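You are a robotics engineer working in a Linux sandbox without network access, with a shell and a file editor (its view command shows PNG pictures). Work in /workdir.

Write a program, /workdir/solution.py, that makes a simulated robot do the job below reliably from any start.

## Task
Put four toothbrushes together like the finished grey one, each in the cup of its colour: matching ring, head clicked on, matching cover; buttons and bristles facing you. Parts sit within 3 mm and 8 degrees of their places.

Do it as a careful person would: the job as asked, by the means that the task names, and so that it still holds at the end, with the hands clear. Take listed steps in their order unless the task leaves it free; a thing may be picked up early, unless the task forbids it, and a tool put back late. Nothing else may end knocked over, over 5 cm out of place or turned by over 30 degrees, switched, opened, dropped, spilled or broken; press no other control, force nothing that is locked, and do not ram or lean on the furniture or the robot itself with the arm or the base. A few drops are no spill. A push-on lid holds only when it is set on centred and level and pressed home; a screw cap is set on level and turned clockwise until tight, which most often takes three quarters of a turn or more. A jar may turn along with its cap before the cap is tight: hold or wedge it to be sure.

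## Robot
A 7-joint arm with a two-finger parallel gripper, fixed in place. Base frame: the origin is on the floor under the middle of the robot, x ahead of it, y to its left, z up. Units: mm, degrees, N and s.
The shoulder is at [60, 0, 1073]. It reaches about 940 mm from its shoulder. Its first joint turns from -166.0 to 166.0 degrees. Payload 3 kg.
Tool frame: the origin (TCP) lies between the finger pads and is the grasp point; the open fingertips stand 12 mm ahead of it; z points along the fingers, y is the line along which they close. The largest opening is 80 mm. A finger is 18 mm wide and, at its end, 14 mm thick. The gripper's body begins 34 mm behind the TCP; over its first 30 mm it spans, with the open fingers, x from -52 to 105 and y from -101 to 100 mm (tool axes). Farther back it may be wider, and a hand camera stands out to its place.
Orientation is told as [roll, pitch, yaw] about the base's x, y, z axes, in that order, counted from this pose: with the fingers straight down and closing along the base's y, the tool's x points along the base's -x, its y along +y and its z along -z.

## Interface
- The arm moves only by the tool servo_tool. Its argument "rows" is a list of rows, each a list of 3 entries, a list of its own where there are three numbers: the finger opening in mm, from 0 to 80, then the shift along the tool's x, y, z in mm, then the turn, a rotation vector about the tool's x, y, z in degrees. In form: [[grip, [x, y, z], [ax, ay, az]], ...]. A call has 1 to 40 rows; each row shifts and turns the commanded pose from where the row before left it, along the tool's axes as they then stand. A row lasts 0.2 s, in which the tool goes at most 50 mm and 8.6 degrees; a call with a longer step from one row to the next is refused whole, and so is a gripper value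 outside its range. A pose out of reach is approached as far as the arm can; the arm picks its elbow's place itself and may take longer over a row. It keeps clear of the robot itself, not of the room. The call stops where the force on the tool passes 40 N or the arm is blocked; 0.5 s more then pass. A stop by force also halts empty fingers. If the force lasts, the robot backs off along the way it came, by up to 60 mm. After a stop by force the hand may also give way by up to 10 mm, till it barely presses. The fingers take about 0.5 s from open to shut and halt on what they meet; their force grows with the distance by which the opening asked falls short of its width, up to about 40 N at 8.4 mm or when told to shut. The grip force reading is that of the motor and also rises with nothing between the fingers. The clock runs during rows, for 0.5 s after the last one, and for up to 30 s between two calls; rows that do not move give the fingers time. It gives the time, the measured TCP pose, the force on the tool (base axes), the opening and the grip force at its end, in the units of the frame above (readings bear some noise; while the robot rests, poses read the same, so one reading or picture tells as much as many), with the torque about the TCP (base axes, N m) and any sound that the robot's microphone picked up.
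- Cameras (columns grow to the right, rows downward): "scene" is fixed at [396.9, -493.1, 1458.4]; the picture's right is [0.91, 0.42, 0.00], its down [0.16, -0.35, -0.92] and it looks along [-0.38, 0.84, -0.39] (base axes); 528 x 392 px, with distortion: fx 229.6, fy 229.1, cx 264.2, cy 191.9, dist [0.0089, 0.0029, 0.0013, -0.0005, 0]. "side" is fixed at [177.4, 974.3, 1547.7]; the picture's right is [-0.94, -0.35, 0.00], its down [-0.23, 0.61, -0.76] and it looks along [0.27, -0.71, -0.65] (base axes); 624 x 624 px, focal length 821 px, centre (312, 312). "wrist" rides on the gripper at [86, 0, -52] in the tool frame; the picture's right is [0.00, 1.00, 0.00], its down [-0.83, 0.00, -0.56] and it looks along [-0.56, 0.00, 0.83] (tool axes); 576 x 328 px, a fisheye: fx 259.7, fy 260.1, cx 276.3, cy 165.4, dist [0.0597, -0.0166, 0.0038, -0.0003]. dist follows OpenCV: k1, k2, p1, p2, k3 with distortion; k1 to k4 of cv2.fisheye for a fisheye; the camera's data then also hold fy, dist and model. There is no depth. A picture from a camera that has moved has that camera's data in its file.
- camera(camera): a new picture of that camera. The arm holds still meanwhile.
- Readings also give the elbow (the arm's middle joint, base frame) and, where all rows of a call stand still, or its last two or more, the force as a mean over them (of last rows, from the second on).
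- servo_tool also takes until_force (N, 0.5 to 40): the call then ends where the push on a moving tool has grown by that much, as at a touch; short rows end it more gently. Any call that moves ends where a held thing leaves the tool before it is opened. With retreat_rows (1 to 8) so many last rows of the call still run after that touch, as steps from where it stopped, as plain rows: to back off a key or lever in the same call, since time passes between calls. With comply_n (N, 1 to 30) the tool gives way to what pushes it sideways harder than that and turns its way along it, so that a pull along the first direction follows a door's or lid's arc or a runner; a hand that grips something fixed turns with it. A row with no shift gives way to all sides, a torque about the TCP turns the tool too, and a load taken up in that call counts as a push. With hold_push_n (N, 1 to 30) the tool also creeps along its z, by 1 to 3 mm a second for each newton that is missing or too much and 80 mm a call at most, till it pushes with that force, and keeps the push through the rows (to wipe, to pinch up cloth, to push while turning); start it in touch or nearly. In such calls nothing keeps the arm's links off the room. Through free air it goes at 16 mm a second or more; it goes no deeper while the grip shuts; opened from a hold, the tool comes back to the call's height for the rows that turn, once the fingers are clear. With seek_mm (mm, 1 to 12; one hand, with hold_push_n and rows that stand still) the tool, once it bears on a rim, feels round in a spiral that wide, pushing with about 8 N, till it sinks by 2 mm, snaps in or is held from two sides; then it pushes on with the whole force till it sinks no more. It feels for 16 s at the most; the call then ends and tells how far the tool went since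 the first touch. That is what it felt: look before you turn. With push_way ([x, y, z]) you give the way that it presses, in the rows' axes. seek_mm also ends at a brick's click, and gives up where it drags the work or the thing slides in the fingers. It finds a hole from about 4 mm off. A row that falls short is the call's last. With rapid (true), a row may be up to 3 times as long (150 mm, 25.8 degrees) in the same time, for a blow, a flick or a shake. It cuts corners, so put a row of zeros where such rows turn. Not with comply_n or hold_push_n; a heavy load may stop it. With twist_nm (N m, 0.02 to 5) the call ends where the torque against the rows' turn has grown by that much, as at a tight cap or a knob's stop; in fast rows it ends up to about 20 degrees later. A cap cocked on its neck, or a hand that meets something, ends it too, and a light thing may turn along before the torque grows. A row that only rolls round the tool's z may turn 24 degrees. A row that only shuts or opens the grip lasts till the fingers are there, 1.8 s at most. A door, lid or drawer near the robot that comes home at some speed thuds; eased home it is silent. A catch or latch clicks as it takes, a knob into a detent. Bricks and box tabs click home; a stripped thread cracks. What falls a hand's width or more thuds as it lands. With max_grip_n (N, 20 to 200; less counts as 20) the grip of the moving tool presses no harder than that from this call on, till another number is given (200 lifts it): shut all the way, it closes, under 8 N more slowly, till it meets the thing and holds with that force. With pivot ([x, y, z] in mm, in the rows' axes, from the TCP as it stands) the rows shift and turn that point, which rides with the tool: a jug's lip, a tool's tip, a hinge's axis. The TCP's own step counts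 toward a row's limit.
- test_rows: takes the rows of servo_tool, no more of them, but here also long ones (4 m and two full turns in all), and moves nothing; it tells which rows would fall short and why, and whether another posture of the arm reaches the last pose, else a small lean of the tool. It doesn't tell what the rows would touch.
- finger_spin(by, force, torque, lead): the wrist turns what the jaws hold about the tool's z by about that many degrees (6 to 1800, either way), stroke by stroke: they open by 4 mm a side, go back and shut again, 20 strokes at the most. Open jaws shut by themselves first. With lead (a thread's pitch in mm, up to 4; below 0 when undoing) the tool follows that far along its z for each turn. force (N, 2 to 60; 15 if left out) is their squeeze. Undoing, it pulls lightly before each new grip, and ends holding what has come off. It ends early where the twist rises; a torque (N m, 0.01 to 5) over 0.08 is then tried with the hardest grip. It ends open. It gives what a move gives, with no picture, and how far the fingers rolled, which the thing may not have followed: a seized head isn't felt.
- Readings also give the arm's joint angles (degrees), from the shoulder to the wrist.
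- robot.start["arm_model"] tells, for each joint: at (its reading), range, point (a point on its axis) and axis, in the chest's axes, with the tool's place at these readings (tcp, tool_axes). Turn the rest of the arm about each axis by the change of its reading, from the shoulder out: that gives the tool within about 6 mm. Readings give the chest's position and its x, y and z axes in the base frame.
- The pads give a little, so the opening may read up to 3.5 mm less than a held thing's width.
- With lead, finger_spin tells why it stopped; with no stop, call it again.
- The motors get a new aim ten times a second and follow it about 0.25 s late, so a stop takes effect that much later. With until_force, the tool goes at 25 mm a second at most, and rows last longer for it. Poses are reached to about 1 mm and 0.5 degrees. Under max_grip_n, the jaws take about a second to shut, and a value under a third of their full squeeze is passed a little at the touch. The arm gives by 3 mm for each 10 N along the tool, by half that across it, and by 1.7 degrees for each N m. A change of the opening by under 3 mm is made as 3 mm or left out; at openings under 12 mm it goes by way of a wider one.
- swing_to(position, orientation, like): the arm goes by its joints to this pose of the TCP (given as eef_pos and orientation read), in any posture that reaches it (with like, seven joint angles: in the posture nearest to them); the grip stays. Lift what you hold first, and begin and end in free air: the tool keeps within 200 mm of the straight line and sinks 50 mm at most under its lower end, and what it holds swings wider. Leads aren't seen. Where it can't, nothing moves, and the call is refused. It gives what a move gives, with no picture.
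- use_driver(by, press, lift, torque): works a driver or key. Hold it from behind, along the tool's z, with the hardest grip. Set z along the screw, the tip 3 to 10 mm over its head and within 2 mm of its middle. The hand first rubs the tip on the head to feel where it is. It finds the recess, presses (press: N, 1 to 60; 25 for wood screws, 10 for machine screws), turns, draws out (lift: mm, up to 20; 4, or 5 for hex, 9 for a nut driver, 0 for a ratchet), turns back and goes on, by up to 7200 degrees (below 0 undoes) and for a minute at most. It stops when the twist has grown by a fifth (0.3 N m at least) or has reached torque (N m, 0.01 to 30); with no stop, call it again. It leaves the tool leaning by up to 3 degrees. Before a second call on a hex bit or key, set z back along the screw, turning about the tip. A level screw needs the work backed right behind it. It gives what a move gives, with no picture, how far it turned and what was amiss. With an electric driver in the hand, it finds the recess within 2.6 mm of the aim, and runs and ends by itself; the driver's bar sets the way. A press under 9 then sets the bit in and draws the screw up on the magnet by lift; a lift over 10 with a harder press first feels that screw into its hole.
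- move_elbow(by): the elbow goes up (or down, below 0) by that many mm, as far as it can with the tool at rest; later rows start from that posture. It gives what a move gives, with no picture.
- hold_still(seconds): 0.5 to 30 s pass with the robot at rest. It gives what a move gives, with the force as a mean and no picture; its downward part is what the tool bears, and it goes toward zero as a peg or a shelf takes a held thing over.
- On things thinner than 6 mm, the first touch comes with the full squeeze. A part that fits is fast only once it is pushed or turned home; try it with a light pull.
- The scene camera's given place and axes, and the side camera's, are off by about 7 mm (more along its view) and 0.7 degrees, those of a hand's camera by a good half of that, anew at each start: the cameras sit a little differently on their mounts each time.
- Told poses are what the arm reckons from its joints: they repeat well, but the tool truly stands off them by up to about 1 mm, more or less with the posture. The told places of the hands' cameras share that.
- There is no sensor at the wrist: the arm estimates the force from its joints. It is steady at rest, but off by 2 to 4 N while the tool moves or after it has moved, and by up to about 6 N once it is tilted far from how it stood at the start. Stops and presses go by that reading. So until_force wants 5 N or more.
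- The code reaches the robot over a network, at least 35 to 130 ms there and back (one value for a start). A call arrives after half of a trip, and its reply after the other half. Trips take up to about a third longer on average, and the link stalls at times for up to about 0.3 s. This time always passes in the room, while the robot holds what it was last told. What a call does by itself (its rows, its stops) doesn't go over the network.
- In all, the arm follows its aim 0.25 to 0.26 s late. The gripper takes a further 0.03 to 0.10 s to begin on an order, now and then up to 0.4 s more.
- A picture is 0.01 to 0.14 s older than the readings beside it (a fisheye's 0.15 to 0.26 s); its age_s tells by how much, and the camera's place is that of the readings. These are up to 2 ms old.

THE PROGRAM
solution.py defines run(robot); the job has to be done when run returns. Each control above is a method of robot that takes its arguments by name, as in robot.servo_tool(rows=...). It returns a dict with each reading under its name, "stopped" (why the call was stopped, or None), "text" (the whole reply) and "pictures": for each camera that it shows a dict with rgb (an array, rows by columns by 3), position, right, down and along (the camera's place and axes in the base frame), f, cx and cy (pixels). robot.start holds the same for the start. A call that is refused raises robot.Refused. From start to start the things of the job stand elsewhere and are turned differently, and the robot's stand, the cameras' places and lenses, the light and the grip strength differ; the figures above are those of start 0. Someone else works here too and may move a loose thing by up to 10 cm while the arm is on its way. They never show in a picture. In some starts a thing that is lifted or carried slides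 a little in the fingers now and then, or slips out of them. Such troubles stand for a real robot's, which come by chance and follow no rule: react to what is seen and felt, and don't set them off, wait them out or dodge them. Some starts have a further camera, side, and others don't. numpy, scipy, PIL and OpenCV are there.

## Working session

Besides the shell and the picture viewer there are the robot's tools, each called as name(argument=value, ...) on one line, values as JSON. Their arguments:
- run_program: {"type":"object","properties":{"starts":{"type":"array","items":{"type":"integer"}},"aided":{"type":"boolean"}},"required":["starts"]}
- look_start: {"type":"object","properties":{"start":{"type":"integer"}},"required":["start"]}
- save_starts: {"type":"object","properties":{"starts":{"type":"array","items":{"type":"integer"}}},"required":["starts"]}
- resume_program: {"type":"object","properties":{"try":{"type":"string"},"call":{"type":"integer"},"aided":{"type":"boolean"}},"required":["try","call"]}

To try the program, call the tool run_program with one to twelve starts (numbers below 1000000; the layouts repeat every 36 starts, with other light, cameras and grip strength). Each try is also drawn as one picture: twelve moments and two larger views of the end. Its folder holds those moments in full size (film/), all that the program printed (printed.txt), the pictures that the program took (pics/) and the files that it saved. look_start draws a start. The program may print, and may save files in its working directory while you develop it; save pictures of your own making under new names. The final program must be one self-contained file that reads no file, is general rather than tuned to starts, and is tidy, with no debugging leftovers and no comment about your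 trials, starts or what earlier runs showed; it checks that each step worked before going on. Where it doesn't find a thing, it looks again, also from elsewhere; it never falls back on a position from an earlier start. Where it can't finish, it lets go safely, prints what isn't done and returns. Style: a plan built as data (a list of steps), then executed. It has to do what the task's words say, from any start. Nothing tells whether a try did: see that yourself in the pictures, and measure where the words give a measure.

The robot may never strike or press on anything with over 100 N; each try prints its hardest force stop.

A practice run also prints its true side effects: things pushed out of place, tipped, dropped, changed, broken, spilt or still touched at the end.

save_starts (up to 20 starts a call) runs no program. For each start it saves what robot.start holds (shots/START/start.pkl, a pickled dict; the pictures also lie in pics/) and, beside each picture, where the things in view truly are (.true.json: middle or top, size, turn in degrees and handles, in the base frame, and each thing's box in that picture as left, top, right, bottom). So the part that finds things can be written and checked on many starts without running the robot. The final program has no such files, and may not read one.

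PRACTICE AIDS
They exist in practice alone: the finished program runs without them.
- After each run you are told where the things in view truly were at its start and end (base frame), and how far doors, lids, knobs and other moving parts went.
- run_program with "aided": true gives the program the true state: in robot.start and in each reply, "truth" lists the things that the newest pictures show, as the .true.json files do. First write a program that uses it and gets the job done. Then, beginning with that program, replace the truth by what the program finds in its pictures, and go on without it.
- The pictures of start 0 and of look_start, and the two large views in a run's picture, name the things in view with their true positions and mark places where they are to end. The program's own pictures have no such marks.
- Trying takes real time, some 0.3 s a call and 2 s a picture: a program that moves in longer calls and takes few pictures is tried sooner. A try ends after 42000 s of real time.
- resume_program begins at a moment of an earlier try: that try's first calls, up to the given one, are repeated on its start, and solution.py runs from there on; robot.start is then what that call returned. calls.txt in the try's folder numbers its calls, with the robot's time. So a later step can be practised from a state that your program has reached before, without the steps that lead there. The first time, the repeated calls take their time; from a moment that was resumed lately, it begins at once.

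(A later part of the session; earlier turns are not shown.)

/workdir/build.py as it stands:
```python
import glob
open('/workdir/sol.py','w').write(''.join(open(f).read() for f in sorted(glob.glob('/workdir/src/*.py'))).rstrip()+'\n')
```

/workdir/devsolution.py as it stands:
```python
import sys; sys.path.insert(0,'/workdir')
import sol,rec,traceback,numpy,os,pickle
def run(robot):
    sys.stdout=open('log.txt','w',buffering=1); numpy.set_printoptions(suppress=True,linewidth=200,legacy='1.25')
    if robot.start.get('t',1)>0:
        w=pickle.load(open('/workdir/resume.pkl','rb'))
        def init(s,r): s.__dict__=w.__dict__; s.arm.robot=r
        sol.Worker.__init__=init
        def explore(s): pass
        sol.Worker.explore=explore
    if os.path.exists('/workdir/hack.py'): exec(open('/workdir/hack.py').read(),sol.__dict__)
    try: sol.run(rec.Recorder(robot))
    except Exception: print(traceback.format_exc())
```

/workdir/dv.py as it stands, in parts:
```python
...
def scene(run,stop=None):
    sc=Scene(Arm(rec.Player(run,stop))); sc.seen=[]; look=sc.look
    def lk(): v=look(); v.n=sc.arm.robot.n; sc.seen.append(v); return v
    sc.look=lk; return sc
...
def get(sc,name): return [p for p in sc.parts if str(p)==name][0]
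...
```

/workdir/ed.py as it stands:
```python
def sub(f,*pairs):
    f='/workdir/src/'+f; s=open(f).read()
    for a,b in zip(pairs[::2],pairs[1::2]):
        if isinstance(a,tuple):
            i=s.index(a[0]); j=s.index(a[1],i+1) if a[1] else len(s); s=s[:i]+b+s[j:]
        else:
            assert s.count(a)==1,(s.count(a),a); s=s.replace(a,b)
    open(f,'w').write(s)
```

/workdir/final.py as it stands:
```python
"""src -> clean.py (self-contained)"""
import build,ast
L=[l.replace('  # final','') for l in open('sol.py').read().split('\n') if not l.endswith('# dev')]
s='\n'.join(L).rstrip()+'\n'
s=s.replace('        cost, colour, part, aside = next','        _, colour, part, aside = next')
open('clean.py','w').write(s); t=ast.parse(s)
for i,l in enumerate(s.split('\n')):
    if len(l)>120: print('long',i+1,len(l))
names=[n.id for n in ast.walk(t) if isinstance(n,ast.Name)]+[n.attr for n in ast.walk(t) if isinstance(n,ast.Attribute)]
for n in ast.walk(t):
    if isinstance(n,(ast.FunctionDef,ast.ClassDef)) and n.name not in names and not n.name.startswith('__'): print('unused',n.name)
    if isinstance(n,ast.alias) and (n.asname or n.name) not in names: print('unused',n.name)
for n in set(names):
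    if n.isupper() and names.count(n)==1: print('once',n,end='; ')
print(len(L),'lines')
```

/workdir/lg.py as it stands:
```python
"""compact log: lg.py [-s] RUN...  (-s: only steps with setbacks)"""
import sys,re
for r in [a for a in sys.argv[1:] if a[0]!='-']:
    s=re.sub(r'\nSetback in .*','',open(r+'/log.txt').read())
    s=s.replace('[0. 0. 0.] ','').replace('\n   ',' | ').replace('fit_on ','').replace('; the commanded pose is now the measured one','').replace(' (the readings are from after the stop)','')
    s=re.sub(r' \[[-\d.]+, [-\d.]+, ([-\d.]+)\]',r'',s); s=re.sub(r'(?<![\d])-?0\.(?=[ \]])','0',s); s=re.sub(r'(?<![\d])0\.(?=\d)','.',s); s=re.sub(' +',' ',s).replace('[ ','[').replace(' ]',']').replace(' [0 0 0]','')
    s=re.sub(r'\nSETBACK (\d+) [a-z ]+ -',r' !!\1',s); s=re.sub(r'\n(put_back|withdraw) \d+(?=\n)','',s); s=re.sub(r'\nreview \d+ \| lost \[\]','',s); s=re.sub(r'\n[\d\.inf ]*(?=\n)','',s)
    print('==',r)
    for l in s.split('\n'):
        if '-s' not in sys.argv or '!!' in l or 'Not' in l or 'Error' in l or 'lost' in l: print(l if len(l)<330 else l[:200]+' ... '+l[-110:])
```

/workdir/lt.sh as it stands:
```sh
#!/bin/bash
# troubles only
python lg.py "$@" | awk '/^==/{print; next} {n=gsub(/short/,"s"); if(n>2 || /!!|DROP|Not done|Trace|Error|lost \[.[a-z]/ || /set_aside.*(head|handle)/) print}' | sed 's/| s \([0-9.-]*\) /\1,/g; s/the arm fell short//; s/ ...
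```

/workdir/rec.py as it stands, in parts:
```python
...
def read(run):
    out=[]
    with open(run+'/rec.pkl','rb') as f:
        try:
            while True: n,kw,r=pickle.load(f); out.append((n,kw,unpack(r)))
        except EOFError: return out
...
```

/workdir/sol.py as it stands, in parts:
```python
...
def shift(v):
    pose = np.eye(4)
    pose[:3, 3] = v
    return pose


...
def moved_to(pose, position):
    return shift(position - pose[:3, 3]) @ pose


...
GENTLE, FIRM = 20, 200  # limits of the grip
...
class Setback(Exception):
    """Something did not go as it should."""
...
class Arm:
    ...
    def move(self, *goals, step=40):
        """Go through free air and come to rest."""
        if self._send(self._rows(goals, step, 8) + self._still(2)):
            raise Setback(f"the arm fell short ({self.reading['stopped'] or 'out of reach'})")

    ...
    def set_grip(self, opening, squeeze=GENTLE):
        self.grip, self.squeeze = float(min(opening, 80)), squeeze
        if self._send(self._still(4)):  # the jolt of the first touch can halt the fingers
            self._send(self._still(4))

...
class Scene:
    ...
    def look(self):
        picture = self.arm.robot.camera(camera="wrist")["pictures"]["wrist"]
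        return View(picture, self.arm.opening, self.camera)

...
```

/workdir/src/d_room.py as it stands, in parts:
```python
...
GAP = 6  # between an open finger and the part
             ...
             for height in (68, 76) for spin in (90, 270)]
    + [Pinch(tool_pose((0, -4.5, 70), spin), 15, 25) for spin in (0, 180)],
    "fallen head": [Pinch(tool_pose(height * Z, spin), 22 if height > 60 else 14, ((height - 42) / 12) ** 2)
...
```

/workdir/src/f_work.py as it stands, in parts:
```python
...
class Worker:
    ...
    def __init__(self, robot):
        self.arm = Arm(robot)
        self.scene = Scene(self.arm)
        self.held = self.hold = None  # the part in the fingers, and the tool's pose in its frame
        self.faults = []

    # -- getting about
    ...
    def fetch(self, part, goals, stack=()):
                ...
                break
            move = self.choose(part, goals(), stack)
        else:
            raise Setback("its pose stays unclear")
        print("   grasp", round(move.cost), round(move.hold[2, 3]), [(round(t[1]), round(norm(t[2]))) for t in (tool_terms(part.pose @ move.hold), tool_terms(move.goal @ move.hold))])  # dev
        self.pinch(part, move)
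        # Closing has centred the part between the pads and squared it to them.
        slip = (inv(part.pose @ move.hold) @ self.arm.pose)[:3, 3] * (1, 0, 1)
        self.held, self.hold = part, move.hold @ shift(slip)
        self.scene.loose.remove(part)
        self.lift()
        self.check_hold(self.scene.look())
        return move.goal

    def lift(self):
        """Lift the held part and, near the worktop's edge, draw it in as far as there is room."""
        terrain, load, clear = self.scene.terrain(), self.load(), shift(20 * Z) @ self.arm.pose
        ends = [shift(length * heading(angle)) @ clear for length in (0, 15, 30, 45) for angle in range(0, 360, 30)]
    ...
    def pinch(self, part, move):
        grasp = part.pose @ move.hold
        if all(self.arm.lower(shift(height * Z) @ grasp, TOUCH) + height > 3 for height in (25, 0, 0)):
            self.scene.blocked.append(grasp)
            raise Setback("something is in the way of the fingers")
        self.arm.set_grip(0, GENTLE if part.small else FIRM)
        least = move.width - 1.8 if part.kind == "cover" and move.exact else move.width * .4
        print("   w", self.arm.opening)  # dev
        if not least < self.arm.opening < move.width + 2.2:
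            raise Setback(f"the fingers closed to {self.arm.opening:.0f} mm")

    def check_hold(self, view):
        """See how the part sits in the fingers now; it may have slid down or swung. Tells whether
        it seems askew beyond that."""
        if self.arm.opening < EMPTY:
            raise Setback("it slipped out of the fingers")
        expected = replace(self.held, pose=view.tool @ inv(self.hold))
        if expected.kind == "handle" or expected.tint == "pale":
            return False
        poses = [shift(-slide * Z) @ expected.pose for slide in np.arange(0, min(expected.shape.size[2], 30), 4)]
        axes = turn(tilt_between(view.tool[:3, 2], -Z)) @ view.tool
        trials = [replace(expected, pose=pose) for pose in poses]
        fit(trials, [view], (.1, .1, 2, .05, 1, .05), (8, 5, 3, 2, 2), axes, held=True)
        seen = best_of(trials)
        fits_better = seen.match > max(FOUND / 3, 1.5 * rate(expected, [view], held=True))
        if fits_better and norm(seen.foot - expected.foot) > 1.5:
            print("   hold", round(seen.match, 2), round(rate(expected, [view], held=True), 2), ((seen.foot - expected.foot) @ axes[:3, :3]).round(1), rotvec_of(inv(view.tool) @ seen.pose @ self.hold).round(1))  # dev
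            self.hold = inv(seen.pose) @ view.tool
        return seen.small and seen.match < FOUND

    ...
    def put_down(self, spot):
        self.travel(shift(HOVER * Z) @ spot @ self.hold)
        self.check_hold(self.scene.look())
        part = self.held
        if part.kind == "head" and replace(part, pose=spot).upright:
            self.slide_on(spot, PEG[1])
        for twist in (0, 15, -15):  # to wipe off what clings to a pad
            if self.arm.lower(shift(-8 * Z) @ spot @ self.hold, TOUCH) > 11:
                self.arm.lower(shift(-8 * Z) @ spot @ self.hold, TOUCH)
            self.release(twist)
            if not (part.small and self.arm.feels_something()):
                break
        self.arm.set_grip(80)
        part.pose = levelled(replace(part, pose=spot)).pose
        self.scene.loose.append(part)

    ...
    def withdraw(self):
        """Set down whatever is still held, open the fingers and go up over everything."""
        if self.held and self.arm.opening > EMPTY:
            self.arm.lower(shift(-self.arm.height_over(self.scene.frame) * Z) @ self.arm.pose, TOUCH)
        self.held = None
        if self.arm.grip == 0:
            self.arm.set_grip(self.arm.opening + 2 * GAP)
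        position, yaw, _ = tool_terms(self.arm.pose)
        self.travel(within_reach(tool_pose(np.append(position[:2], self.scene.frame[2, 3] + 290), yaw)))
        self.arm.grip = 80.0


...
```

```bash
cd /workdir && python lg.py runs/029_start110 | cut -c1-260 | head -40; cat > t66.py <<'E'
"""all head carries: yaw at start, tool yaw, width, final yaw"""
from dv import *
out=[]
for run in sorted(glob.glob('runs/02[3-9]_start*')):
    C=rec.read(run)
    if C[0][2].get('t',1)>0: continue
    for i,(n,kw,r) in enumerate(C):
        if n=='servo_tool' and len(kw['rows'])==4 and kw['rows'][0][0]==0 and kw['max_grip_n']==200 and 9<r['gripper_width']<16 and 925<r['eef_pos'][2]<960 and C[i-1][0]=='servo_tool' and C[i-1][2]['gripper_width']>20:
            cams=[j for j in range(i,min(i+20,len(C))) if C[j][0]=='camera'][:3]
            before=[j for j in range(i) if C[j][0]=='camera'][-1]
            info=[]
            for j in [before]+cams:
                q=[c[2] for c in C[:j] if 'eef_pos' in c[2]][-1]
                T=[t for t in C[j][2].get('truth',[]) if 'head' in t['name']]
                if not T: info.append(None); continue
                t=min(T,key=lambda t:norm(np.array(t['centre'][:2])-q['eef_pos'][:2]))
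                info.append((t['yaw'],t['tilt']))
            print(run[5:],i,r['gripper_width'],np.round(r['orientation']),round(r['eef_pos'][2]),info)
E
python t66.py > t66.txt; wc -l t66.txt; awk '{print}' t66.txt | tail -50
```

```text
== runs/029_start110

explore 0
bha:42 yha:26 bri:19 pha:26 yri:11 bhe:8 tha:26 pri:9 yhe:6 bco:31 tri:9 phe:6 yco:10 the:6 pco:7 tco:36@15 
blue handle blue 39 | grasp 42 134 [(0, 10), (0, 10)] | w 21.4 | short .9 | seen .7 [.3 0 .1]
yellow handle yellow 56 | grasp 26 116 [(120, 40), (120, 40)] | w 23.8 | short 1.5 | seen .74 [-.5 -.4 .1]
blue ring blue 73 | grasp 19 16 [(20, 20), (5, 20)] | w 17.8 | track .55 [.2 -.3 0] | short .4 | seen .56 [-.3 .2 .7]
pink handle pink 90 | grasp 26 116 [(120, 40), (120, 40)] | w 23.8 | short 1.5 | seen .75 [-.8 -.4 .4]
yellow ring yellow 107 | grasp 11 14 [(-20, 0), (-5, 0)] | w 17.8 | track .68 [.2 -.3 0] | short 1.0 | seen .48 [0 0 1.3]
square blue 124 | track .94 [-.4 .5 0] | spin -2.4
white head blue 126 | grasp 8 68 [(45, 0), (45, 0)] | w 12.3 | track .51 [-.1 .2 0] | short 6.2 | short 6.4 | push 20 snap | seen .43 [-.4 -.4 .1]
teal handle teal 145 | grasp 26 116 [(120, 40), (120, 40)] | w 23.8 | short .4 | seen .62 [-.5 -.3 0]
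pink ring pink 162 | grasp 9 14 [(50, 0), (5, 0)] | w 18.1 | track .67 [.2 -.3 0] | short 1.2 | seen .5 [-.4 .3 1.1]
square yellow 179 | track 1.0 [-.1 .2 0] | spin -.3
white head yellow 181 | grasp 6 68 [(45, 0), (45, 0)] | w 12.0 | track .68 [.1 -.1 0] | short 7.3 | short 7.1 | push 20 snap | seen .49 [-.7 -.2 .1]
blue cover blue 200 | grasp 31 16 [(73, 10), (-45, 10)] | w 20.6 | hold .46 .0 [0 0 4.] [0 -.1 0] | short -2.7 | seen .95 [.1 0 0] [0 0 -1.]
teal ring teal 217 | grasp 9 14 [(40, 0), (100, 0)] | w 18.1 | track .67 [-.4 .2 0] | short .8 | seen .52 [-.1 -.2 1.1]
square pink 234 | track .94 [-.3 .3 0] | spin -1.0
white head pink 236 | grasp 6 68 [(45, 0), (45, 0)] | w 12.0 | track .65 [0 .1 0] | short 7.0 | short 6.9 | push 20 snap | seen .52 [0 0 -.1]
yellow cover yellow 255 | grasp 10 23 [(28, 0), (45, 0)] | w 17.6 | short .3 | seen .97 [-.2 .1 .8]
square teal 272 | track .94 [.3 -.1 0] | spin 1.9
white head teal 274 | grasp 6 68 [(45, 0), (45, 0)] | w 12.8 | track .61 | short 6.8 | short 6.6 | push 20 snap | seen .47 [.7 .2 0]
pink cover pink 293 | grasp 7 16 [(49, 0), (135, 0)] | w 20.6 | short 1.2 | seen .89 [-.1 -.1 .7] [0 0 2.]
set_aside teal cover 310 | grasp 44 23 [(21, 15), (120, 62)] | w 17.4
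teal cover teal 331 | grasp 6 16 [(29, 0), (135, 0)] | w 20.6 | short -.1 | seen 1.0 [-.1 .3 0] [0 0 1.]

130 t66.txt
028_start9 279 12.0 [-0.  0. 45.] 936 [(-45.0, 0), (-45.0, 0), (-45.0, 0), (-45.0, 0)]
028_start9 320 12.0 [-0.  0. 45.] 936 [(-45.0, 0), (-45.0, 0), (-45.0, 1), (-45.0, 1)]
028_start9 365 12.0 [ 0. 30. 45.] 936 [(-45.0, 1), (-45.0, 1), (-45.0, 1), (-45.0, 0)]
029_start109 135 12.0 [ 0. -0. 45.] 936 [(-45.0, 0), (-45.0, 0), (-45.0, 0), (-45.0, 0)]
029_start109 216 12.3 [ 0.  0. 45.] 936 [(-45.0, 0), (-42.0, 0), (-44.0, 1), (-45.0, 0)]
029_start109 271 12.0 [-0.  0. 45.] 937 [(-45.0, 0), (-45.0, 0), (-45.0, 0), (-44.0, 0)]
029_start109 312 12.0 [-0.  0. 45.] 937 [(-45.0, 0), (-45.0, 0), (-45.0, 0), (-45.0, 0)]
029_start110 134 12.3 [ 0. -0. 45.] 936 [(-45.0, 0), (-43.0, 1), (-43.0, 1), (-45.0, 0)]
029_start110 189 12.0 [ 0.  0. 45.] 937 [(-45.0, 0), (-45.0, 0), (-45.0, 0), (-45.0, 0)]
029_start110 244 12.0 [-0.  0. 45.] 937 [(-45.0, 0), (-45.0, 0), (-45.0, 0), (-45.0, 0)]
029_start110 282 12.8 [ 0. -0. 45.] 937 [(-45.0, 0), (-36.0, 2), (-37.0, 2), (-39.0, 1)]
029_start112 151 12.1 [ 0. -0. 45.] 936 [(-45.0, 0), (-45.0, 0), (-45.0, 0), (-45.0, 0)]
029_start112 226 12.1 [ 0. -0. 45.] 937 [(-45.0, 0), (-45.0, 0), (-45.0, 0), (-45.0, 0)]
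029_start112 303 12.1 [-0.  0. 44.] 937 [(-45.0, 0), (-45.0, 0), (-45.0, 0), (-45.0, 0)]
029_start112 341 12.1 [-0. -0. 45.] 937 [(-45.0, 0), (-45.0, 0), (-45.0, 0), (-45.0, 0)]
029_start114 151 12.1 [ -0. -10.  45.] 936 [(-45.0, 0), (-45.0, 0), (-45.0, 0), (-45.0, 0)]
029_start114 206 12.0 [-0.  0. 45.] 936 [(-45.0, 0), (-45.0, 0), (-45.0, 0), (-45.0, 0)]
029_start114 261 12.1 [-0.  0. 45.] 937 [(-45.0, 0), (-44.0, 0), (-45.0, 0), (-45.0, 0)]
029_start114 299 12.0 [-0.  0. 45.] 936 [(-45.0, 0), (-45.0, 0), (-45.0, 0), (-45.0, 0)]
029_start115 134 11.9 [ 0.  0. 48.] 936 [(-42.0, 0), (-42.0, 0), (-45.0, 0), (-45.0, 0)]
029_start115 189 11.9 [ 0.  0. 48.] 937 [(-42.0, 0), (-42.0, 0), (-45.0, 0), (-45.0, 0)]
029_start115 244 11.9 [ 0.  0. 48.] 936 [(-42.0, 0), (-42.0, 0), (-45.0, 0), (-45.0, 0)]
029_start115 282 11.9 [-0.  0. 48.] 937 [(-42.0, 0), (-42.0, 0), (-45.0, 0), (-45.0, 0)]
029_start116 165 11.9 [-0.  0. 45.] 936 [(-45.0, 0), (-45.0, 0), (-45.0, 0), (-45.0, 0)]
029_start116 299 11.1 [-0. -0. 45.] 936 [(-45.0, 0), (-49.0, 7), (-46.0, 6), (-47.0, 0)]
029_start116 355 11.9 [-0.  0. 45.] 937 [(-45.0, 0), (-45.0, 0), (-45.0, 0), (-45.0, 0)]
029_start116 393 11.9 [-0. -0. 45.] 936 [(-45.0, 0), (-45.0, 0), (-45.0, 0), (-45.0, 0)]
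029_start118 151 11.9 [ 0.  0. 45.] 936 [(-45.0, 0), (-44.0, 1), (-45.0, 1), (-45.0, 0)]
029_start118 206 12.2 [-0.  0. 45.] 936 [(-45.0, 0), (-46.0, 1), (-45.0, 0), (-45.0, 0)]
029_start118 261 11.9 [-0. -0. 45.] 936 [(-45.0, 0), (-45.0, 1), (-45.0, 1), (-45.0, 0)]
029_start118 299 11.9 [-0.  0. 45.] 937 [(-45.0, 0), (-45.0, 0), (-45.0, 0), (-45.0, 0)]
029_start120 134 12.0 [ 0.  0. 45.] 936 [(-45.0, 0), (-45.0, 0), (-45.0, 0), (-45.0, 0)]
029_start120 189 12.0 [ 0. -0. 45.] 936 [(-45.0, 0), (-45.0, 0), (-45.0, 0), (-45.0, 0)]
029_start120 244 12.0 [-0.  0. 45.] 937 [(-45.0, 0), (-45.0, 0), (-45.0, 0), (-45.0, 0)]
029_start120 282 12.0 [-0.  0. 45.] 935 [(-45.0, 0), (-45.0, 0), (-45.0, 0), (-45.0, 0)]
029_start121 197 12.2 [ 0. -0. 46.] 936 [(-44.0, 0), (-45.0, 0), (-45.0, 0), (-45.0, 0)]
029_start121 436 12.3 [ 0.  0. 46.] 936 [(-41.0, 0), (-39.0, 3), (-41.0, 2), (-45.0, 0)]
029_start121 484 12.0 [-0.  0. 46.] 935 [(-44.0, 0), (-44.0, 1), (-45.0, 1), (-45.0, 0)]
029_start121 532 12.0 [-0.  0. 46.] 936 [(-44.0, 0), (-44.0, 0), (-45.0, 0), (-45.0, 0)]
029_start124 228 11.9 [-0.  0. 45.] 936 [(-45.0, 0), (-45.0, 0), (-45.0, 0), (-44.0, 0)]
029_start124 266 11.9 [-0.  0. 45.] 936 [(-45.0, 0), (-45.0, 0), (-45.0, 0), (-45.0, 0)]
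029_start124 438 11.9 [ 0.  0. 45.] 936 [(-45.0, 0), (-45.0, 0), (-45.0, 1), (-45.0, 0)]
029_start125 168 11.8 [-0.  0. 45.] 936 [(-45.0, 0), (-45.0, 1), (-45.0, 0), (-45.0, 0)]
029_start125 223 11.8 [ 0.  0. 45.] 936 [(-45.0, 0), (-45.0, 0), (-45.0, 1), (-45.0, 0)]
029_start125 278 12.2 [-0. -0. 45.] 936 [(-45.0, 0), (-48.0, 1), (-47.0, 1), (-45.0, 0)]
029_start125 316 11.8 [ 0.  0. 45.] 936 [(-45.0, 0), (-45.0, 0), (-45.0, 1), (-45.0, 0)]
029_start127 207 11.8 [ -0. -10.  45.] 936 [(-45.0, 0), (-45.0, 0), (-45.0, 0), (-45.0, 0)]
029_start127 262 11.8 [ 0. -0. 45.] 936 [(-45.0, 0), (-45.0, 0), (-45.0, 0), (-45.0, 0)]
029_start127 337 12.2 [-0.  0. 45.] 936 [(-45.0, 0), (-48.0, 1), (-47.0, 1), (-45.0, 0)]
029_start127 375 11.8 [-0. -0. 45.] 936 [(-45.0, 0), (-45.0, 0), (-45.0, 0), (-45.0, 0)]
```

```bash
cd /workdir && grep -v "(-4[456].0, [01])\]$" t66.txt; echo; awk '$3>12.35 || $3<11.6' t66.txt; python tl.py runs/029_start110 276 294
```

```text
026_start22 343 12.0 [-0. -0. 45.] 936 [(-45.0, 0), (-45.0, 0), (-31.0, 85), (-31.0, 85)]
027_start35 401 12.4 [-0.  0. 45.] 936 [(-45.0, 0), (-41.0, 0), (-41.0, 0), (-43.0, 0)]
028_start11 343 12.0 [ 0.  0. 45.] 936 [(-45.0, 0), (-45.0, 0), (-45.0, 0), (-106.0, 96)]
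028_start14 317 11.8 [ 0. -0. 45.] 938 [(-45.0, 0), (-42.0, 5), (-41.0, 0), (-41.0, 0)]
028_start5 264 12.2 [ 0. -0. 47.] 936 [(-43.0, 0), (-45.0, 1), (-43.0, 0), (-143.0, 91)]
029_start110 282 12.8 [ 0. -0. 45.] 937 [(-45.0, 0), (-36.0, 2), (-37.0, 2), (-39.0, 1)]
029_start116 299 11.1 [-0. -0. 45.] 936 [(-45.0, 0), (-49.0, 7), (-46.0, 6), (-47.0, 0)]

026_start22 489 12.5 [-0.  0. 90.] 935 [(180.0, 0), (-180.0, 0), (-45.0, 1), (-45.0, 0)]
026_start32 306 11.2 [ 0. -0. 45.] 936 [(-45.0, 0), (-35.0, 7), (-36.0, 7), (-45.0, 0)]
027_start30 286 12.4 [ 0. -0. 45.] 936 [(-56.0, 0), (-41.0, 1), (-42.0, 1), (-44.0, 0)]
027_start35 401 12.4 [-0.  0. 45.] 936 [(-45.0, 0), (-41.0, 0), (-41.0, 0), (-43.0, 0)]
027_start35 456 12.4 [ 0.  0. 45.] 935 [(-45.0, 0), (-41.0, 3), (-42.0, 3), (-45.0, 0)]
028_start14 362 15.0 [ -0.   0. -44.] 938 [(-41.0, 0), (-44.0, 1), (-45.0, 1), (-45.0, 0)]
028_start20 168 12.4 [-0.  0. 45.] 937 [(-45.0, 0), (-42.0, 3), (-43.0, 3), (-45.0, 0)]
028_start26 307 14.9 [ -0.   0. 135.] 938 [(-45.0, 0), (-45.0, 0), (-45.0, 1), (-45.0, 0)]
029_start110 282 12.8 [ 0. -0. 45.] 937 [(-45.0, 0), (-36.0, 2), (-37.0, 2), (-39.0, 1)]
029_start116 299 11.1 [-0. -0. 45.] 936 [(-45.0, 0), (-49.0, 7), (-46.0, 6), (-47.0, 0)]
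276 servo 18  t 546.7 [387.7, 512.9, 979.5] [0.0, 0.0, 114.9] F [-0.4, -1.4, 0.2] w 24.6 0.1  
277 camera 
278 servo 14  t 550.3 [387.8, 512.7, 987.2] [-0.1, 0.1, 44.8] F [0.2, 0.4, 0.1] w 24.6 0.1  
279 camera 
280 servo 9 6 t 552.8 [387.5, 512.5, 961.7] [-0.1, 0.1, 44.8] F [-0.2, -0.1, 0.2] w 24.6 0.1  
281 servo 9 6 t 555.2 [387.9, 512.5, 936.8] [0.2, -0.1, 45.2] F [0.4, 0.5, -0.4] w 24.6 0.1  
282 servo 4  t 556.8 [387.7, 512.7, 937.1] [0.2, -0.1, 45.2] F [0.2, 1.1, 0.5] w 12.8 39.8  
283 servo 9  t 559.2 [387.1, 512.9, 986.7] [0.2, -0.1, 45.2] F [0.3, 0.1, -2.4] w 12.7 39.8  
284 camera 
      284 brush head [383. 509. 960.] {'yaw': -36.0, 'tilt': 2}
285 servo 15  t 563.2 [563.5, 315.8, 1138.8] [0.1, 0.1, 45.2] F [-0.7, 0.6, -0.4] w 12.7 39.6  
286 camera 
      286 brush head [ 560.  312. 1112.] {'yaw': -37.0, 'tilt': 2}
287 servo 9 6 t 565.9 [563.4, 315.7, 1115.5] [0.1, 0.1, 45.2] F [-0.4, 0.7, 1.0] w 12.7 40.3  
288 servo 12 8 t 568.4 [564.0, 315.4, 1095.0] [-0.2, -0.3, 44.7] F [-0.7, 0.8, 1.1] w 12.7 39.7 stopped in row 10: the force on the tool changed by as much as was asked; the commanded pose now lies on the row's line, as far along as the tool got 
289 servo 7 8 t 569.9 [563.2, 315.5, 1094.8] [0.1, 0.1, 45.2] F [-0.5, -0.2, 0.3] w 12.7 39.8 stopped in row 4: the force on the tool changed by as much as was asked; the commanded pose now lies on the row's line, as far along as the tool got 
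290 servo 10 20 t 571.8 [563.5, 315.1, 1088.2] [0.0, 0.3, 45.2] F [-0.5, -0.8, 2.2] w 12.5 39.6 stopped in row 7: the force on the tool changed by as much as was asked; the commanded pose now lies on the row's line, as far along as the tool got snap
291 servo 4  t 573.2 [563.0, 314.9, 1087.9] [0.0, 0.3, 45.2] F [0.0, -0.3, 1.0] w 24.5 0.1  
292 servo 8  t 575.4 [562.8, 314.8, 1138.2] [0.0, 0.3, 45.2] F [-0.8, 0.0, -0.8] w 24.5 0.1  
293 camera 
      293 brush head [ 561.  313. 1062.] {'yaw': -39.0, 'tilt': 1}
294 test_rows 
```

```bash
cd /workdir && cat > t67.py <<'E'
from dv import *
for run,idx in (('029_start110',(273,279,284,286,293,300,333)),('029_start116',(290,296,301,303,310)),('028_start14',(308,314,319,321,328,330)),('027_start35',(392,398,403,405,412))):
    C=rec.read('runs/'+run)
    print(run)
    for j in idx:
        while C[j][0]!='camera': j+=1
        q=[c[2] for c in C[:j] if 'eef_pos' in c[2]][-1]
        print('  ',j,q['eef_pos'],[(t['name'][-6:],t['centre'],t['yaw'],t['tilt']) for t in C[j][2].get('truth',[]) if 'centre' in t and norm(np.array(t['centre'][:2])-q['eef_pos'][:2])<25])
E
python t67.py
```

```text
029_start110
   274 [520.7, 272.6, 1039.0] []
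   279 [387.8, 512.7, 987.2] [('h head', [385.0, 511.0, 910.0], -45.0, 0)]
   284 [387.1, 512.9, 986.7] [('h head', [383.0, 509.0, 960.0], -36.0, 2)]
   286 [563.5, 315.8, 1138.8] [('handle', [563.0, 315.0, 958.0], -45.0, 0), ('r ring', [562.0, 316.0, 1015.0], 64.0, 0), ('h head', [560.0, 312.0, 1112.0], -37.0, 2)]
   293 [562.8, 314.8, 1138.2] [('handle', [563.0, 315.0, 958.0], -45.0, 0), ('r ring', [563.0, 316.0, 1015.0], 64.0, 1), ('h head', [561.0, 313.0, 1062.0], -39.0, 1)]
   303 [383.7, 368.6, 925.9] [(' cover', [383.0, 369.0, 924.0], -131.0, 0)]
   334 [330.3, 441.0, 934.9] [(' cover', [327.0, 444.0, 882.0], 30.0, 0)]
029_start116
   291 [555.5, 308.0, 1038.3] []
   296 [431.5, 539.3, 987.5] [('h head', [429.0, 538.0, 910.0], -45.0, 0)]
   301 [431.2, 539.5, 986.3] [('h head', [425.0, 534.0, 962.0], -49.0, 7)]
   303 [598.1, 350.2, 1138.3] [('handle', [597.0, 349.0, 958.0], -45.0, 0), ('r ring', [597.0, 350.0, 1015.0], 112.0, 0), ('h head', [592.0, 344.0, 1114.0], -46.0, 6)]
   311 [597.9, 349.3, 1140.8] [('handle', [598.0, 350.0, 958.0], -46.0, 0), ('r ring', [598.0, 350.0, 1015.0], 111.0, 0), ('h head', [596.0, 348.0, 1062.0], -47.0, 0)]
028_start14
   309 [590.6, 343.7, 1038.1] []
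   314 [458.4, 583.7, 987.0] [('h head', [456.0, 582.0, 910.0], -45.0, 0)]
   319 [457.6, 584.1, 985.3] [('h head', [453.0, 579.0, 958.0], -42.0, 5)]
   326 [344.9, 520.5, 1157.7] []
   328 [443.2, 421.9, 1157.7] []
   330 [540.1, 326.1, 1157.8] []
027_start35
   393 [626.5, 310.5, 1038.7] []
   398 [461.3, 579.4, 985.5] [('h head', [460.0, 578.0, 910.0], -45.0, 0)]
   403 [461.2, 580.0, 986.1] [('h head', [459.0, 577.0, 960.0], -41.0, 0)]
   405 [668.1, 350.8, 1137.0] [('handle', [668.0, 351.0, 958.0], -45.0, 0), ('r ring', [668.0, 351.0, 1015.0], -22.0, 0), ('h head', [666.0, 348.0, 1111.0], -41.0, 0)]
   412 [667.0, 351.4, 1137.3] [('handle', [668.0, 351.0, 958.0], -45.0, 0), ('r ring', [668.0, 351.0, 1015.0], -23.0, 0), ('h head', [666.0, 349.0, 1062.0], -43.0, 0)]
```

```bash
cd /workdir && sed -n 278,292p runs/029_start110/calls.txt | cut -c1-200; cat > solution.py <<'E'
def run(robot):
    def show(tag):
        r=robot.camera(camera='wrist')
        print(tag,[(t['centre'],t['yaw'],t['tilt']) for t in r['truth'] if 'head' in t['name'] and t['centre'][2]<1000])
    show('start')
    for k in range(3):
        robot.servo_tool(rows=[[24.5,[0,0,0],[0,0,0]]]*4,max_grip_n=20); show('open')
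        r=robot.servo_tool(rows=[[0,[0,0,0],[0,0,0]]]*4,max_grip_n=200); show('closed %s'%r['gripper_width'])
E
```

```text
278 550.3 s servo_tool
279 550.4 s camera
280 552.8 s servo_tool
281 555.2 s servo_tool
282 556.8 s servo_tool
283 559.2 s servo_tool
284 559.3 s camera
285 563.2 s servo_tool
286 563.3 s camera
287 565.9 s servo_tool
288 568.4 s servo_tool
289 569.9 s servo_tool
290 571.8 s servo_tool
291 573.2 s servo_tool
292 575.4 s servo_tool
```

resume_program(try="029_start110", call=282, aided=true)

```text
start 110: the program ran to its end; ended at 567 s after 13 calls; force stops 0; side effects: tb head teal is still touched; picture: runs/030_start110/film.png
truly, at the start (base frame, mm): toothbrush handle middle [503.0, 470.0, 950.0], turned -45.0 degrees; marker ring middle [410.0, 402.0, 872.0], turned 4.0 degrees; bristle cover middle [395.0, 308.0, 870.0], turned -69.0 degrees; toothbrush handle middle [463.0, 510.0, 950.0], turned -45.0 degrees; marker ring middle [468.0, 324.0, 872.0], turned -180.0 degrees; bristle cover middle [344.0, 347.0, 874.0], turned -131.0 degrees; toothbrush handle middle [424.0, 549.0, 950.0], turned -45.0 degrees; marker ring middle [486.0, 243.0, 864.0], turned 57.0 degrees; bristle cover middle [509.0, 211.0, 874.0], turned -62.0 degrees; toothbrush handle middle [542.0, 431.0, 950.0], turned -45.0 degrees; marker ring middle [330.0, 472.0, 872.0], turned -126.0 degrees; bristle cover middle [628.0, 401.0, 874.0], turned 73.0 degrees; brush head middle [385.0, 511.0, 910.0], turned -45.0 degrees; brush head middle [425.0, 471.0, 910.0], turned -45.0 degrees; brush head middle [464.0, 432.0, 910.0], turned -45.0 degrees; brush head middle [504.0, 392.0, 910.0], turned -45.0 degrees
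truly, at the end (base frame, mm): toothbrush handle middle [563.0, 315.0, 958.0], turned -45.0 degrees; marker ring middle [562.0, 316.0, 1015.0], turned 64.0 degrees; bristle cover middle [395.0, 308.0, 870.0], turned -69.0 degrees; toothbrush handle middle [598.0, 280.0, 958.0], turned -45.0 degrees; marker ring middle [599.0, 280.0, 1015.0], turned 135.0 degrees; bristle cover middle [344.0, 347.0, 874.0], turned -131.0 degrees; toothbrush handle middle [633.0, 244.0, 958.0], turned -45.0 degrees; marker ring middle [633.0, 244.0, 1015.0], turned 72.0 degrees; bristle cover middle [630.0, 241.0, 1092.0], turned -45.0 degrees; toothbrush handle middle [668.0, 209.0, 958.0], turned -44.0 degrees; marker ring middle [668.0, 209.0, 1015.0], turned -159.0 degrees; bristle cover middle [665.0, 207.0, 1092.0], turned -45.0 degrees; brush head middle [385.0, 511.0, 910.0], turned -44.0 degrees; brush head middle [596.0, 278.0, 1062.0], turned -45.0 degrees; brush head middle [631.0, 243.0, 1062.0], turned -45.0 degrees; brush head middle [666.0, 207.0, 1062.0], turned -45.0 degrees
start [([384.0, 509.0, 910.0], -36.0, 2)]
open [([385.0, 511.0, 910.0], -35.0, 0)]
closed 12.5 [([385.0, 511.0, 910.0], -39.0, 1)]
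open [([385.0, 511.0, 910.0], -39.0, 0)]
closed 12.1 [([385.0, 511.0, 911.0], -43.0, 1)]
open [([385.0, 511.0, 910.0], -43.0, 0)]
closed 12.0 [([385.0, 511.0, 910.0], -44.0, 0)]
```

```bash
cd /workdir && cp devsolution.py solution.py && cat > e1.py <<'E'
import ed
ed.sub('f_work.py',
'''        self.held = self.hold = None  # the part in the fingers, and the tool's pose in its frame
''','''        self.held = self.hold = None  # the part in the fingers, and the tool's pose in its frame
        self.width = 0  # what the fingers read with that hold
''',
'''        self.held, self.hold = part, move.hold @ shift(slip)
        self.scene.loose.remove(part)
        self.lift()
        self.check_hold(self.scene.look())
        return move.goal
''','''        self.held, self.hold, self.width = part, move.hold @ shift(slip), self.arm.opening
        self.scene.loose.remove(part)
        self.lift()
        if self.has_slid():
            self.let_go(part.pose)
            raise Setback("it slid in the fingers")
        self.check_hold(self.scene.look())
        return move.goal
''',
'''        least = move.width - 1.8''','''        for _ in range(3):  # a head that is caught askew comes round with each new grip
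            if part.kind == "head" and part.upright and self.arm.opening >= move.width:
                self.arm.set_grip(move.width + 2 * GAP)
                self.arm.set_grip(0, FIRM)
        least = move.width - 1.8''',
'''    def check_hold(self, view):''','''    def has_slid(self):
        """A handle tapers towards its top, so the opening tells whether it has slid down, and how far."""
        if self.held.kind != "handle" or self.held.fallen or self.arm.opening > self.width - 1.2:
            return False
        self.width = self.arm.opening
        self.hold = moved_to(self.hold, np.interp(self.width, (10, 23), (160, 124)) * Z)
        print("   slid", self.width)  # dev
        return True

    def check_hold(self, view):''',
'''        if expected.kind == "handle" or expected.tint == "pale":
            return False
''','''        if expected.kind == "handle" or expected.tint == "pale":
            return self.has_slid()
''',
'''        self.check_hold(self.scene.look())
        part = self.held
        if part.kind == "head" and''','''        self.check_hold(self.scene.look())
        self.let_go(spot)

    def let_go(self, spot):
        part = self.held
        if part.kind == "head" and''',
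'''        self.arm.set_grip(80)
        part.pose = levelled''','''        self.arm.grip = 80.0
        part.pose = levelled''')
ed.sub('d_room.py','spin), 15, 25)','spin), 15.5, 25)')
E
grep -n "set_grip(80)" src/*.py; grep -n "80" src/f_work.py
```

```text
src/f_work.py:204:        self.arm.set_grip(80)
82:            sides = [bearing(part.axis) + turns for turns in (fan, across, fan + 180)]
204:        self.arm.set_grip(80)
278:        self.arm.grip = 80.0
```

```bash
cd /workdir && sed -i 's/        self.arm.grip = 80.0$/        self.arm.set_grip(self.width + 2 * GAP)/' e1.py && sed -i "s/'''        self.arm.grip = 80.0/'''        self.arm.set_grip(self.width + 2 * GAP)/" e1.py && grep -n "GAP" e1.py && python e1.py && python build.py && python final.py; cat hack_drop.py
```

```text
23:                self.arm.set_grip(move.width + 2 * GAP)
50:        part.pose = levelled''','''        self.arm.set_grip(self.width + 2 * GAP)
unused run
once BORDER_REPLICATE; once MORPH_ELLIPSE; once INTER_LINEAR; once MORPH_TOPHAT; 1758 lines
# dev only: let one long part fall early in its carry
_send0=Arm._send; _lift0=Worker.lift; _st={}
def _lift(w):
    if 'rng' not in _st:
        r=_st['rng']=np.random.default_rng(int(w.arm.robot.start['pictures']['wrist']['rgb'].sum())+SALT)
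        _st['kind']=r.choice(KINDS_TO_DROP); _st['left']=int(r.integers(4))
    if w.held.kind==_st['kind']:
        _st['left']-=1
    _lift0(w)
    if _st['left']==-1: _st['armed']=True; _st['left']=-5
def _send(a,rows,**kw):
    if _st.get('armed') and len(rows)>6:
        _st['armed']=False; k=int(len(rows)*_st['rng'].uniform(.05,.55)); print('   DROP',_st['kind'],k,len(rows))
        _send0(a,rows[:k]+[[a.opening+5]+r[1:] for r in rows[k:k+3]]); _send0(a,a._still(3)); a.reading=dict(a.reading,stopped='the held thing left the tool'); return True
    return _send0(a,rows,**kw)
Arm._send=_send; Worker.lift=_lift
```

run_program(starts=[124,121], aided=true)

```text
start 124: the program ran to its end; ended at 678 s after 329 calls; force stops 0; side effects: none; picture: runs/031_start124/film.png
truly, at the start (base frame, mm): toothbrush handle middle [467.0, 576.0, 950.0], turned -45.0 degrees; marker ring middle [331.0, 496.0, 872.0], turned 85.0 degrees; bristle cover middle [429.0, 390.0, 874.0], turned 29.0 degrees; toothbrush handle middle [428.0, 616.0, 950.0], turned -45.0 degrees; marker ring middle [388.0, 456.0, 872.0], turned 128.0 degrees; bristle cover middle [344.0, 419.0, 874.0], turned -33.0 degrees; toothbrush handle middle [388.0, 656.0, 950.0], turned -45.0 degrees; marker ring middle [463.0, 351.0, 864.0], turned -47.0 degrees; bristle cover middle [312.0, 634.0, 874.0], turned 27.0 degrees; toothbrush handle middle [507.0, 537.0, 950.0], turned -45.0 degrees; marker ring middle [270.0, 594.0, 864.0], turned 36.0 degrees; bristle cover middle [351.0, 547.0, 882.0], turned -5.0 degrees; brush head middle [349.0, 617.0, 910.0], turned -45.0 degrees; brush head middle [389.0, 578.0, 910.0], turned -45.0 degrees; brush head middle [429.0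, 538.0, 910.0], turned -45.0 degrees; brush head middle [468.0, 498.0, 910.0], turned -45.0 degrees
truly, at the end (base frame, mm): toothbrush handle middle [526.0, 421.0, 958.0], turned -44.0 degrees; marker ring middle [526.0, 421.0, 1015.0], turned 85.0 degrees; bristle cover middle [523.0, 418.0, 1092.0], turned 135.0 degrees; toothbrush handle middle [562.0, 386.0, 958.0], turned -45.0 degrees; marker ring middle [562.0, 386.0, 1015.0], turned 128.0 degrees; bristle cover middle [559.0, 383.0, 1092.0], turned -45.0 degrees; toothbrush handle middle [597.0, 350.0, 958.0], turned -45.0 degrees; marker ring middle [598.0, 350.0, 1015.0], turned 44.0 degrees; bristle cover middle [594.0, 348.0, 1092.0], turned -45.0 degrees; toothbrush handle middle [632.0, 314.0, 958.0], turned -45.0 degrees; marker ring middle [632.0, 314.0, 1015.0], turned -30.0 degrees; bristle cover middle [630.0, 311.0, 1092.0], turned -45.0 degrees; brush head middle [524.0, 419.0, 1062.0], turned -45.0 degrees; brush head middle [560.0, 384.0, 1062.0], turned -45.0 degrees; brush head middle [596.0, 349.0, 1062.0], turned -45.0 degrees; brush head middle [631.0, 312.0, 1062.0], turned -45.0 degrees

start 121: the program ran to its end; ended at 1210 s after 613 calls; force stops 0; side effects: none; picture: runs/031_start121/film.png
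truly, at the start (base frame, mm): toothbrush handle middle [504.0, 485.0, 950.0], turned -44.0 degrees; marker ring middle [380.0, 378.0, 872.0], turned -179.0 degrees; bristle cover middle [440.0, 334.0, 882.0], turned 27.0 degrees; toothbrush handle middle [463.0, 524.0, 950.0], turned -44.0 degrees; marker ring middle [301.0, 400.0, 864.0], turned 128.0 degrees; bristle cover middle [405.0, 299.0, 874.0], turned -42.0 degrees; toothbrush handle middle [423.0, 562.0, 950.0], turned -44.0 degrees; marker ring middle [545.0, 383.0, 864.0], turned -47.0 degrees; bristle cover middle [468.0, 278.0, 874.0], turned 17.0 degrees; toothbrush handle middle [544.0, 446.0, 950.0], turned -44.0 degrees; marker ring middle [543.0, 222.0, 864.0], turned 156.0 degrees; bristle cover middle [623.0, 365.0, 874.0], turned 129.0 degrees; brush head middle [385.0, 523.0, 910.0], turned -44.0 degrees; brush head middle [425.0, 484.0, 910.0], turned -44.0 degrees; brush head middle [466.0, 446.0, 910.0], turned -44.0 degrees; brush head middle [506.0, 407.0, 910.0], turned -44.0 degrees
truly, at the end (base frame, mm): toothbrush handle middle [504.0, 485.0, 950.0], turned -44.0 degrees; marker ring middle [380.0, 378.0, 872.0], turned -179.0 degrees; bristle cover middle [440.0, 334.0, 882.0], turned 27.0 degrees; toothbrush handle middle [463.0, 524.0, 950.0], turned -44.0 degrees; marker ring middle [301.0, 400.0, 864.0], turned 128.0 degrees; bristle cover middle [405.0, 299.0, 874.0], turned -42.0 degrees; toothbrush handle middle [423.0, 562.0, 950.0], turned -44.0 degrees; marker ring middle [545.0, 383.0, 864.0], turned -47.0 degrees; bristle cover middle [468.0, 278.0, 874.0], turned 17.0 degrees; toothbrush handle middle [544.0, 446.0, 950.0], turned -44.0 degrees; marker ring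 middle [543.0, 222.0, 864.0], turned 156.0 degrees; bristle cover middle [623.0, 365.0, 874.0], turned 129.0 degrees; brush head middle [385.0, 523.0, 910.0], turned -44.0 degrees; brush head middle [425.0, 484.0, 910.0], turned -44.0 degrees; brush head middle [466.0, 446.0, 910.0], turned -44.0 degrees; brush head middle [506.0, 407.0, 910.0], turned -44.0 degrees
```

```bash
cd /workdir && python lg.py runs/031_start121 | cut -c1-300 | head -40; ./lt.sh runs/031_start124; python lg.py runs/029_start121 | cut -c1-300 | head -8
```

```text
== runs/031_start121

explore 0
bha:42 yha:26 bri:18 pha:26 yri:44 bhe:8 tha:26 pri:9 yhe:6 bco:23@1 tri:8 phe:6 yco:11 the:6 pco:10 tco:6 
blue handle blue 39 | elbow 159 154 !!42 the arm fell short (out of reach)
review 42 | elbow 202 198 !!44 the arm fell short (out of reach)
bha:42 yha:26 bri:18 pha:26 yri:44 bhe:8 tha:26 pri:9 yhe:6 bco:23@1 tri:8 phe:6 yco:11 the:6 pco:10 tco:6 
blue handle blue 44 | elbow 195 195 !!47 the arm fell short (out of reach)
review 47 | elbow 200 196 !!49 the arm fell short (out of reach)
bha:42 yha:26 bri:18 pha:26 yri:44 bhe:8 tha:26 pri:9 yhe:6 bco:23@1 tri:8 phe:6 yco:11 the:6 pco:10 tco:6 
blue handle blue 49 | elbow 194 194 !!52 the arm fell short (out of reach)
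review 52 | elbow 214 199 !!54 the arm fell short (out of reach)
bha:42 yha:26 bri:18 pha:26 yri:44 bhe:8 tha:26 pri:9 yhe:6 bco:23@1 tri:8 phe:6 yco:11 the:6 pco:10 tco:6 
blue handle blue 54 | elbow 196 196 !!57 the arm fell short (out of reach)
review 57 | elbow 195 195 !!59 the arm fell short (out of reach)
bha:42 yha:26 bri:18 pha:26 yri:44 bhe:8 tha:26 pri:9 yhe:6 bco:23@1 tri:8 phe:6 yco:11 the:6 pco:10 tco:6 
blue handle blue 59 | elbow 193 193 !!62 the arm fell short (out of reach)
review 62 | elbow 212 197 !!64 the arm fell short (out of reach)
bha:42 yha:26 bri:18 pha:26 yri:44 bhe:8 tha:26 pri:9 yhe:6 bco:23@1 tri:8 phe:6 yco:11 the:6 pco:10 tco:6 
blue handle blue 64 | elbow 195 195 !!67 the arm fell short (out of reach)
review 67 | elbow 224 199 !!69 the arm fell short (out of reach)
bha:42 yha:26 bri:18 pha:26 yri:44 bhe:8 tha:26 pri:9 yhe:6 bco:23@1 tri:8 phe:6 yco:11 the:6 pco:10 tco:6 
blue handle blue 69 | elbow 196 196 !!72 the arm fell short (out of reach)
review 72 | elbow 218 200 !!74 the arm fell short (out of reach)
bha:42 yha:26 bri:18 pha:26 yri:44 bhe:8 tha:26 pri:9 yhe:6 bco:23@1 tri:8 phe:6 yco:11 the:6 pco:10 tco:6 
blue handle blue 74 | elbow 198 198 !!77 the arm fell short (out of reach)
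review 77 | elbow 196 196 !!79 the arm fell short (out of reach)
bha:42 yha:26 bri:18 pha:26 yri:44 bhe:8 tha:26 pri:9 yhe:6 bco:23@1 tri:8 phe:6 yco:11 the:6 pco:10 tco:6 
blue handle blue 79 | elbow 204 198 !!82 the arm fell short (out of reach)
review 82 | elbow 197 197 !!84 the arm fell short (out of reach)
bha:42 yha:26 bri:18 pha:26 yri:44 bhe:8 tha:26 pri:9 yhe:6 bco:23@1 tri:8 phe:6 yco:11 the:6 pco:10 tco:6 
blue handle blue 84 | elbow 188 188 !!87 the arm fell short (out of reach)
review 87 | elbow 221 201 !!89 the arm fell short (out of reach)
bha:42 yha:26 bri:18 pha:26 yri:44 bhe:8 tha:26 pri:9 yhe:6 bco:23@1 tri:8 phe:6 yco:11 the:6 pco:10 tco:6 
blue handle blue 89 | elbow 199 199 !!92 the arm fell short (out of reach)
review 92 | elbow 215 199 !!94 the arm fell short (out of reach)
bha:42 yha:26 bri:18 pha:26 yri:44 bhe:8 tha:26 pri:9 yhe:6 bco:23@1 tri:8 phe:6 yco:11 the:6 pco:10 tco:6 
blue handle blue 94 | elbow 198 198 !!97 the arm fell short (out of reach)
review 97 | elbow 196 196 !!99 the arm fell short (out of reach)
yha:26 pha:26 yri:44 tha:26 pri:9 yhe:6 tri:8 phe:6 yco:11 the:6 pco:10 tco:6 
== runs/031_start124
== runs/029_start121

explore 0
bha:42 yha:26 bri:18 pha:26 yri:39 bhe:8 tha:26 pri:9 yhe:6 bco:23@1 tri:8 phe:6 yco:11 the:6 pco:10 tco:6 
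blue handle blue 39 | grasp 42 134 [(1, 10), (0, 10)] | w 21.4 | elbow 81 44 | short 1.4 | seen .74 [.6 .1 .3]
set_aside blue cover 57 | grasp 5 16 [(39, 0), (60, 0)] | w 17.6 !!66 the arm fell short (stopped in row 8: the held thing left the tool)
yha:26 bri:18 pha:26 yri:34 bhe:8 tha:26 pri:9 yhe:6 bco:34@0 tri:8 phe:6 yco:11 the:6 pco:10 tco:6 
set_aside blue cover 97 | elbow 95 40 | grasp 86 14 [(71, 15), (180, 15)] | w 28.6
```

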